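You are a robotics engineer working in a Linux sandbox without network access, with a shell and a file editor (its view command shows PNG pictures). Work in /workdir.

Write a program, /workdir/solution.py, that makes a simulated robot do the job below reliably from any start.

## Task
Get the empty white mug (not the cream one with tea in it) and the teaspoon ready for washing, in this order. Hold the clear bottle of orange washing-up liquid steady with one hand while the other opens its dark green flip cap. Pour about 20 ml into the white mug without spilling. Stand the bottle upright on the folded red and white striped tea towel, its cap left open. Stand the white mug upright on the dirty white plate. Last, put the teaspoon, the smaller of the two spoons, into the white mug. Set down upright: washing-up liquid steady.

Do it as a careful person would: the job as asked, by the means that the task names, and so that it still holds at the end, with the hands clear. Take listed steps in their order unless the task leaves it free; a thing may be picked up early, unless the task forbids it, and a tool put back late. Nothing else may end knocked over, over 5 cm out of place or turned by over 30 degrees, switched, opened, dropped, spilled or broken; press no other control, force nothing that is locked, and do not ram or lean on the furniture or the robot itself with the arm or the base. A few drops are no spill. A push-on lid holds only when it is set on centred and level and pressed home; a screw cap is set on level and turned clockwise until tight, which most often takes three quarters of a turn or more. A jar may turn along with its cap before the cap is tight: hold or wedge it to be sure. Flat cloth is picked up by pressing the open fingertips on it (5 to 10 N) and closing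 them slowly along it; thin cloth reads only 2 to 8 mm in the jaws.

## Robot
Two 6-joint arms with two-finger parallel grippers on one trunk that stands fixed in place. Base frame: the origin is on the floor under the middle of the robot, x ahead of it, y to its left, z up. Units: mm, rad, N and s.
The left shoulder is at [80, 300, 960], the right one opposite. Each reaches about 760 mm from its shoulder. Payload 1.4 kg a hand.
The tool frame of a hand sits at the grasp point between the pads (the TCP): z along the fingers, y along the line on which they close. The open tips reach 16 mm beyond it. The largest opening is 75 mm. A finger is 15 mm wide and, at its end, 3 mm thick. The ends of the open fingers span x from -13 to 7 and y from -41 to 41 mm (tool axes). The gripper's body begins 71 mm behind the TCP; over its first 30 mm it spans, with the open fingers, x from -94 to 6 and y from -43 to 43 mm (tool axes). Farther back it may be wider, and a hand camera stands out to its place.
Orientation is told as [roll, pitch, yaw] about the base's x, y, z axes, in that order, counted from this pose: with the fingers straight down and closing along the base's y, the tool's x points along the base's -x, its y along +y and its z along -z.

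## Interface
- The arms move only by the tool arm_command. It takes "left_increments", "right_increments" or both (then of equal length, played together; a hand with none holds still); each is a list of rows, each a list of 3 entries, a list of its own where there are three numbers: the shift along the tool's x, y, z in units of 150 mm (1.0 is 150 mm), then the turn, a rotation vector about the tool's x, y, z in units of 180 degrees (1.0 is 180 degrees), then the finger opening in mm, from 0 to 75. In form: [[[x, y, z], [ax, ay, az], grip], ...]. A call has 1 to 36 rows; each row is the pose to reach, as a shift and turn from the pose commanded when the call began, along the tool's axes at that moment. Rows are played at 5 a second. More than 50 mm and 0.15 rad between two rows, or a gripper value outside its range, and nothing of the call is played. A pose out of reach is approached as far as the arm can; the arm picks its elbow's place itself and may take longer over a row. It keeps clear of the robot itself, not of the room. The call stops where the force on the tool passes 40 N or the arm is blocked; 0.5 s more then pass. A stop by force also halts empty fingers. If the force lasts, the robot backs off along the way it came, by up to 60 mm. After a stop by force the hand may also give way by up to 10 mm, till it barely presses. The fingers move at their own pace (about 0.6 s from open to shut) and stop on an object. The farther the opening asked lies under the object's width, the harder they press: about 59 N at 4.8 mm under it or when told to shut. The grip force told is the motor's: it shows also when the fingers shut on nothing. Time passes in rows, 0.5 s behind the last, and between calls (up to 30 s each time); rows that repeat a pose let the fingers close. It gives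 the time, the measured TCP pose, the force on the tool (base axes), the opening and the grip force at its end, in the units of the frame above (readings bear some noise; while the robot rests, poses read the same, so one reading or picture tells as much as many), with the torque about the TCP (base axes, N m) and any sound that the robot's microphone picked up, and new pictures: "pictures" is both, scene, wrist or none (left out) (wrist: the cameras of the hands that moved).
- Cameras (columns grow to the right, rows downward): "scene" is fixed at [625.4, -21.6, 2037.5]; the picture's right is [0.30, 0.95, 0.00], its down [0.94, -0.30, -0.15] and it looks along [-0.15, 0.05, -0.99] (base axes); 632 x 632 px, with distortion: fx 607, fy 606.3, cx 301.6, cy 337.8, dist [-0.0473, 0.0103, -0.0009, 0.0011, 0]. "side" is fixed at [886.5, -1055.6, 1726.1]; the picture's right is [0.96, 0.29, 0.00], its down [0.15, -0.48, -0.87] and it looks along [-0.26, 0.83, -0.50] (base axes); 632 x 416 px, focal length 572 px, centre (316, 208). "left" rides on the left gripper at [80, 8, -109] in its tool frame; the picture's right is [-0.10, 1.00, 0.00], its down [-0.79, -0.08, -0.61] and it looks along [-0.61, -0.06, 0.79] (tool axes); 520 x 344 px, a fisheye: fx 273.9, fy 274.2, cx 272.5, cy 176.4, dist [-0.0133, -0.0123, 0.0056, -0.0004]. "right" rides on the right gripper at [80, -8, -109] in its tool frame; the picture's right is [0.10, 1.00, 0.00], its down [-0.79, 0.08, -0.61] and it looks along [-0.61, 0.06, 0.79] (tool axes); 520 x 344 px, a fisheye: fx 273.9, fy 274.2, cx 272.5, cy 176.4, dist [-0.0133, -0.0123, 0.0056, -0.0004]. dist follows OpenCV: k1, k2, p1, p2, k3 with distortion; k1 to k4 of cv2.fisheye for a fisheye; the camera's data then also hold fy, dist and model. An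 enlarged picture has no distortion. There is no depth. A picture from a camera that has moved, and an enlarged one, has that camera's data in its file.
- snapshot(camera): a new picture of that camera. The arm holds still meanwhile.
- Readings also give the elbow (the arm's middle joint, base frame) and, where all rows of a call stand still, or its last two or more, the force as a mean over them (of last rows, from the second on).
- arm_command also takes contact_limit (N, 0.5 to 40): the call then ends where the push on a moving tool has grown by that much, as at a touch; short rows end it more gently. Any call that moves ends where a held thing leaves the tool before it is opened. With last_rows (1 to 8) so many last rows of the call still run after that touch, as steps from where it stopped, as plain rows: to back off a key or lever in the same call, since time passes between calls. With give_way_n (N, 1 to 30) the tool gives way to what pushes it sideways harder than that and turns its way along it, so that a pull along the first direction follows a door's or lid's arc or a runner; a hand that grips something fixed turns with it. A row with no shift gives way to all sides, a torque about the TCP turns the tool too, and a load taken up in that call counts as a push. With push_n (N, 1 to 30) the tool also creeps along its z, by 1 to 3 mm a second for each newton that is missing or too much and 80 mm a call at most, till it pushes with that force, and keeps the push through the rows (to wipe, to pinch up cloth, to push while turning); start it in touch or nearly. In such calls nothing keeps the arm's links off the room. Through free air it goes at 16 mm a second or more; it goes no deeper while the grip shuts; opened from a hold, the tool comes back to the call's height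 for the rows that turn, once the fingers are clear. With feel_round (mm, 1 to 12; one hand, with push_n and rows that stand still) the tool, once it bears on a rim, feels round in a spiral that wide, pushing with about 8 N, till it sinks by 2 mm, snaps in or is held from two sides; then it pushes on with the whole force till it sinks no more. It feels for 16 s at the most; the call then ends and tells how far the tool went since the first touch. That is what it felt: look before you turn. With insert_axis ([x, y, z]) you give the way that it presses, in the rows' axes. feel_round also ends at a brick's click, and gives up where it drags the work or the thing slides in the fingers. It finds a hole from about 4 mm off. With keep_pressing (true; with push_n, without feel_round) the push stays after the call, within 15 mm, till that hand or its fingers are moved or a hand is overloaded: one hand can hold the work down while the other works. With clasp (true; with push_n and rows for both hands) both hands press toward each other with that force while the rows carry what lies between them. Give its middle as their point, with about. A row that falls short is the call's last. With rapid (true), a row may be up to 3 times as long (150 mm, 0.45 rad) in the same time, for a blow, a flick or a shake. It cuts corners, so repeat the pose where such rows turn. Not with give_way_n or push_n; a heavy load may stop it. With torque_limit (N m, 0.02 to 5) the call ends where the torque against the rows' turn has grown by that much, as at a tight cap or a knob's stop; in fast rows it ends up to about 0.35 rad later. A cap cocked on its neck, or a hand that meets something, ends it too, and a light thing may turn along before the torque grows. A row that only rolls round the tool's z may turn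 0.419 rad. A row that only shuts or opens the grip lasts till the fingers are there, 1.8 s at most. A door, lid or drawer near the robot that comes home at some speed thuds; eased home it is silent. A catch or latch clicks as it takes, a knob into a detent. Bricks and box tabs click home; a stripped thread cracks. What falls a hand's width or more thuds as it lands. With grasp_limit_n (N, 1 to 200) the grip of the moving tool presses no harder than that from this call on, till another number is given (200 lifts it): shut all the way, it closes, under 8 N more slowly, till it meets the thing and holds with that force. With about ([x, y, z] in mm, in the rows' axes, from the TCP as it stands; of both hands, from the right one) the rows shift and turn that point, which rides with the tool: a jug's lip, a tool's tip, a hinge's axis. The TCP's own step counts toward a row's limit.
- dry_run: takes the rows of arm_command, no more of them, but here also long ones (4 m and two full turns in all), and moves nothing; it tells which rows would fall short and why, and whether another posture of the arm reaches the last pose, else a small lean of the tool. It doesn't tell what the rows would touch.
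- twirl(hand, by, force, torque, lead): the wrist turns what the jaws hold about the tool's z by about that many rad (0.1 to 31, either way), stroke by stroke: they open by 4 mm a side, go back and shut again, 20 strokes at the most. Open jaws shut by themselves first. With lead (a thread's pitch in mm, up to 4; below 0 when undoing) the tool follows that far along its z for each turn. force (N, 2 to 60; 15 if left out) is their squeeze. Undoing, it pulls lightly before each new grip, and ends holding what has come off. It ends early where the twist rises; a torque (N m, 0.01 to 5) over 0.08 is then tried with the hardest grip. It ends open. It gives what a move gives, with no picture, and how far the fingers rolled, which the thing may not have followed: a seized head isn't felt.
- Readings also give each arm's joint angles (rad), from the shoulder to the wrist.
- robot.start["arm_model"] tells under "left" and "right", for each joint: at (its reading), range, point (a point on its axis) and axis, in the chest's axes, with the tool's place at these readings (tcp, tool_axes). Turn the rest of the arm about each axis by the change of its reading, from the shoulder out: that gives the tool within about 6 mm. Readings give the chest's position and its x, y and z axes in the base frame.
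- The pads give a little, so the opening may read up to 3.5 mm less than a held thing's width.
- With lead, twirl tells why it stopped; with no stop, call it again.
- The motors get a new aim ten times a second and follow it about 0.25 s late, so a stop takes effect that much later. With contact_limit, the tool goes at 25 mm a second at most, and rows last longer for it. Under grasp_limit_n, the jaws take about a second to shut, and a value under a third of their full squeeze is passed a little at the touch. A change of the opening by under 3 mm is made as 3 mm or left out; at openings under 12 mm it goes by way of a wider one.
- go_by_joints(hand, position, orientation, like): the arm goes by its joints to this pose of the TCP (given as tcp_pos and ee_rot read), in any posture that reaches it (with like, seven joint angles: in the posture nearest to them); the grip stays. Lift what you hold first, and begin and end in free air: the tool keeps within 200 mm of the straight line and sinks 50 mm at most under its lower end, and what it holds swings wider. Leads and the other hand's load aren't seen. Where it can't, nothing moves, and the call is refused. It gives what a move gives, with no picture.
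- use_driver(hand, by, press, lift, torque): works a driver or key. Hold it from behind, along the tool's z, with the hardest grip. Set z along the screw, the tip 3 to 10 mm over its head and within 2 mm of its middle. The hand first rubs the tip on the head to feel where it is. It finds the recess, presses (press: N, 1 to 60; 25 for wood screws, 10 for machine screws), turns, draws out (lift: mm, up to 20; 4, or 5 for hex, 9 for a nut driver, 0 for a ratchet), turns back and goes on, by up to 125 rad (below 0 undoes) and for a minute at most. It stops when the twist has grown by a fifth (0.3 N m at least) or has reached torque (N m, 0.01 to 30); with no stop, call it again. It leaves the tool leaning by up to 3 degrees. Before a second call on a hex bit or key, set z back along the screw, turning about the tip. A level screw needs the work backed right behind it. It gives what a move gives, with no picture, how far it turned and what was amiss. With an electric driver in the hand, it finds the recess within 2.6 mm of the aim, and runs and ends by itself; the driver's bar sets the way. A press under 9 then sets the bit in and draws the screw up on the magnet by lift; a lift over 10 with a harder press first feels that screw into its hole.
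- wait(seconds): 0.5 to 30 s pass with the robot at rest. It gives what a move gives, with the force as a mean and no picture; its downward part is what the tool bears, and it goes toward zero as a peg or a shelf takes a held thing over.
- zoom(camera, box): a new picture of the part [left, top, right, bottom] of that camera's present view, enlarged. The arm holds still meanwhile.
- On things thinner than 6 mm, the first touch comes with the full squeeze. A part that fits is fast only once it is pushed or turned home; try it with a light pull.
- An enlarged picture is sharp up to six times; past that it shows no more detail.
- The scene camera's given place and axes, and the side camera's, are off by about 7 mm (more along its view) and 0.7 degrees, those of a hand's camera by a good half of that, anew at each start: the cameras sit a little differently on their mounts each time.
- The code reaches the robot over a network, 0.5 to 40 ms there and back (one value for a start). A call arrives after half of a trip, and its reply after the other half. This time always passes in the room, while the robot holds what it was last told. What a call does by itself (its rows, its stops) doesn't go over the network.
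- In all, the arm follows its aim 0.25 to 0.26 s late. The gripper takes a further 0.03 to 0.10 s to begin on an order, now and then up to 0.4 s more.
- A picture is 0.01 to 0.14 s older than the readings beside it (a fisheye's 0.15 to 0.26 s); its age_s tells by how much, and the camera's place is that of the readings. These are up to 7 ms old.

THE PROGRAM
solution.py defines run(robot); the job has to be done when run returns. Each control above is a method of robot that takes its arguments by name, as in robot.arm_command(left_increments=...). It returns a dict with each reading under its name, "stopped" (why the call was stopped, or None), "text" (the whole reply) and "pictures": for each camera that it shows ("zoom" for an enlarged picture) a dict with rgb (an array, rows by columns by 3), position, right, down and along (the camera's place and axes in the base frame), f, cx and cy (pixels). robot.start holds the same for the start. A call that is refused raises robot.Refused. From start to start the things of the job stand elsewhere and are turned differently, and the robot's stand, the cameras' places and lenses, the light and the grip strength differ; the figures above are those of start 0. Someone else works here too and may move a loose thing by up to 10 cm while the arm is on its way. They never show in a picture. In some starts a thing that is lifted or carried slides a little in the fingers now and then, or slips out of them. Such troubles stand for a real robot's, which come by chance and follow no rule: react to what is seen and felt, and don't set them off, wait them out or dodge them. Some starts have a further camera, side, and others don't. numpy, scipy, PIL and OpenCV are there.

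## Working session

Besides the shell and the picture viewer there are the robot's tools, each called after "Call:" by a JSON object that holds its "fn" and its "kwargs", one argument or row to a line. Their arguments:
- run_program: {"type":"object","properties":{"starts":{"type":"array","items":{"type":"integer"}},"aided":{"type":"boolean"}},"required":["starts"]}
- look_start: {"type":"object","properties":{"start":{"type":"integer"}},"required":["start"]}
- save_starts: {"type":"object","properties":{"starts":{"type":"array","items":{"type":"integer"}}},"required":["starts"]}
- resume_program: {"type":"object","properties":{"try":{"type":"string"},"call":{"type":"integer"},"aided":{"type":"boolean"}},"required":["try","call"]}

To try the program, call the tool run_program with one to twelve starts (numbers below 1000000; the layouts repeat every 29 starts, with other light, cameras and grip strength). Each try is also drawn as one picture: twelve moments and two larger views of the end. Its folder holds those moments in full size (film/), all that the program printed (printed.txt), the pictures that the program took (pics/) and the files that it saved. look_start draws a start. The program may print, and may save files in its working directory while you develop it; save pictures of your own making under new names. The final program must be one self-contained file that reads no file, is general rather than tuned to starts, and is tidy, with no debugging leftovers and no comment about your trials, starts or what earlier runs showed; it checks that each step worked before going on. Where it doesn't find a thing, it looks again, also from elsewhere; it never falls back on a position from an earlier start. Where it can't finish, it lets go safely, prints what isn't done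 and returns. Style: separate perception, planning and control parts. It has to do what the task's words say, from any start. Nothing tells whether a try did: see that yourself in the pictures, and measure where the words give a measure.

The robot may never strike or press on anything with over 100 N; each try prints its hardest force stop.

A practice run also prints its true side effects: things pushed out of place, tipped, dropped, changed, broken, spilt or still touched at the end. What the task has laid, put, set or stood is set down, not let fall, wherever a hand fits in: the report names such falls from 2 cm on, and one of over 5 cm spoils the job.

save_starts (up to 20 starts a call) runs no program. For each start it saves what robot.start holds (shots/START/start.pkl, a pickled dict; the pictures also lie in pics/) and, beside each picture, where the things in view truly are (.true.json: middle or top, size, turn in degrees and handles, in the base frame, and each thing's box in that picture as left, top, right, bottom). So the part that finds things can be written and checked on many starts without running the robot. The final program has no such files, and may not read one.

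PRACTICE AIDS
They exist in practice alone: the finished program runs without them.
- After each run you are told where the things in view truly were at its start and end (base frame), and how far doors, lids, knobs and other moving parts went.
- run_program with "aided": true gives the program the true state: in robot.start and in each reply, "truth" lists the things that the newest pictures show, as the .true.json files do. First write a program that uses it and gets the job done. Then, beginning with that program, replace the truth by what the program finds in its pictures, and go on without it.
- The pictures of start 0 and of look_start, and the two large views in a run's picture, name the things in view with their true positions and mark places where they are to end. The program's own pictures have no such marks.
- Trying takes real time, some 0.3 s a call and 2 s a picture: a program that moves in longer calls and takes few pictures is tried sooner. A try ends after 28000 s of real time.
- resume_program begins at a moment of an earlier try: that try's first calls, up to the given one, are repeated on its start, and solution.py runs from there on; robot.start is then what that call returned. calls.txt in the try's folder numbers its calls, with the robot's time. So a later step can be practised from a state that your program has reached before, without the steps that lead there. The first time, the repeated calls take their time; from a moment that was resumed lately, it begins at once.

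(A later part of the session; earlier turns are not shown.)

View /workdir/view/a.png

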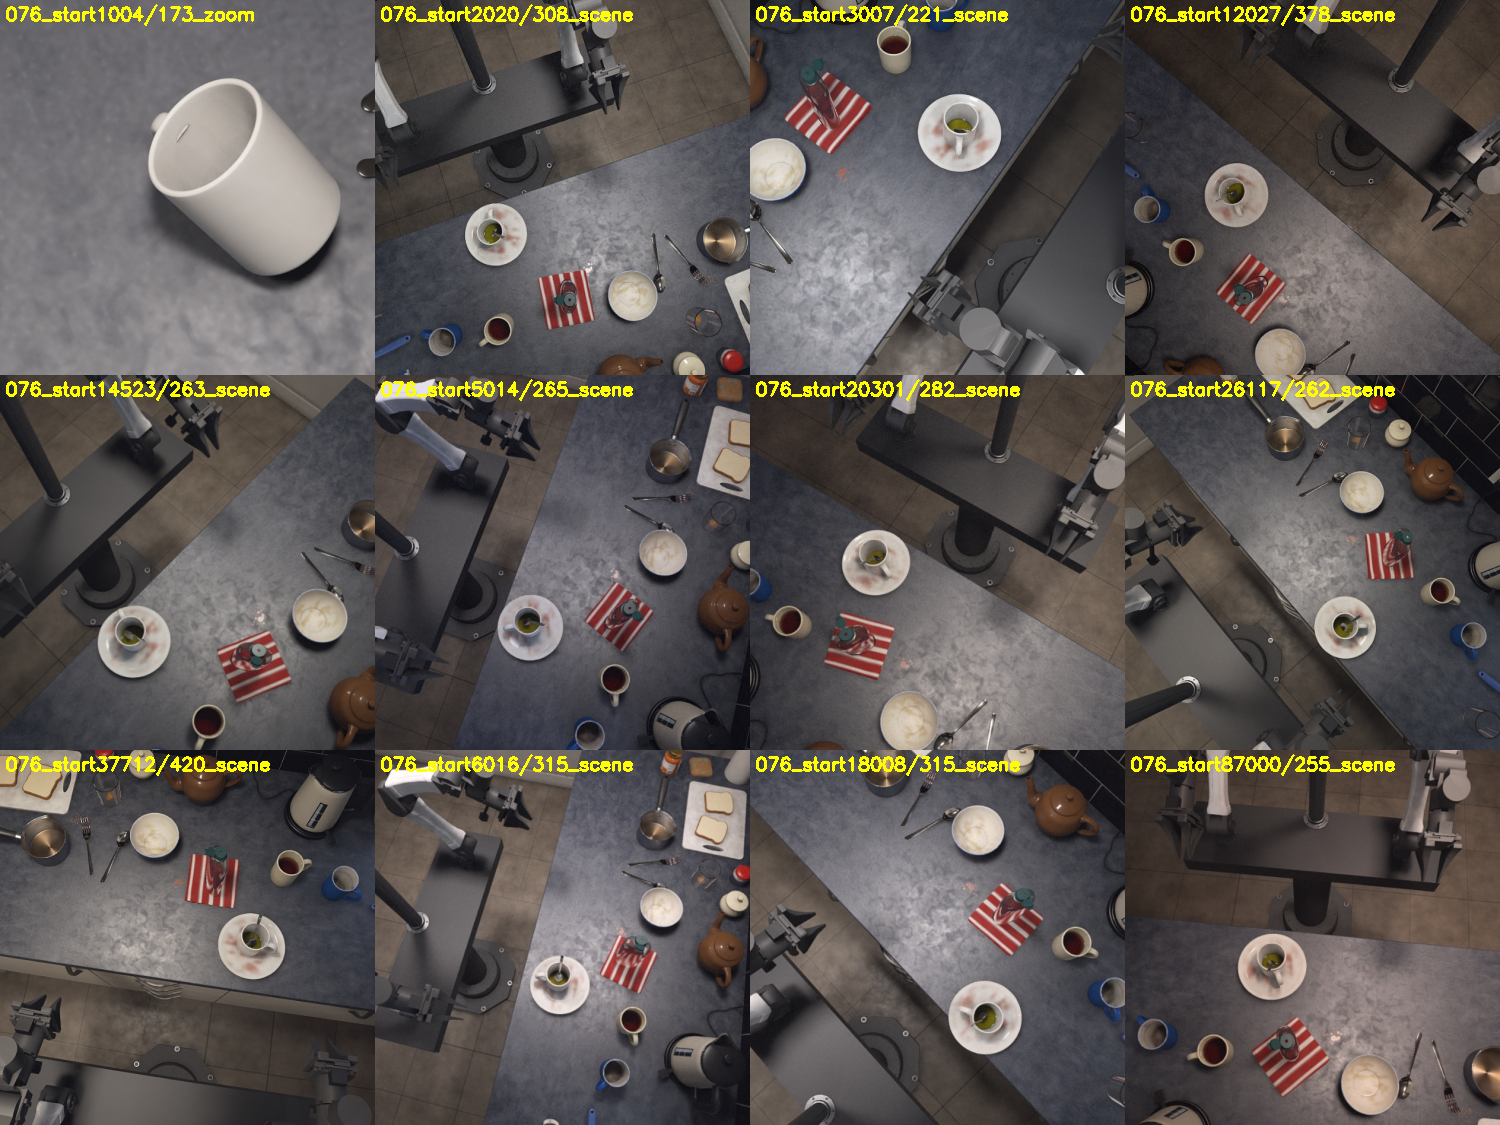

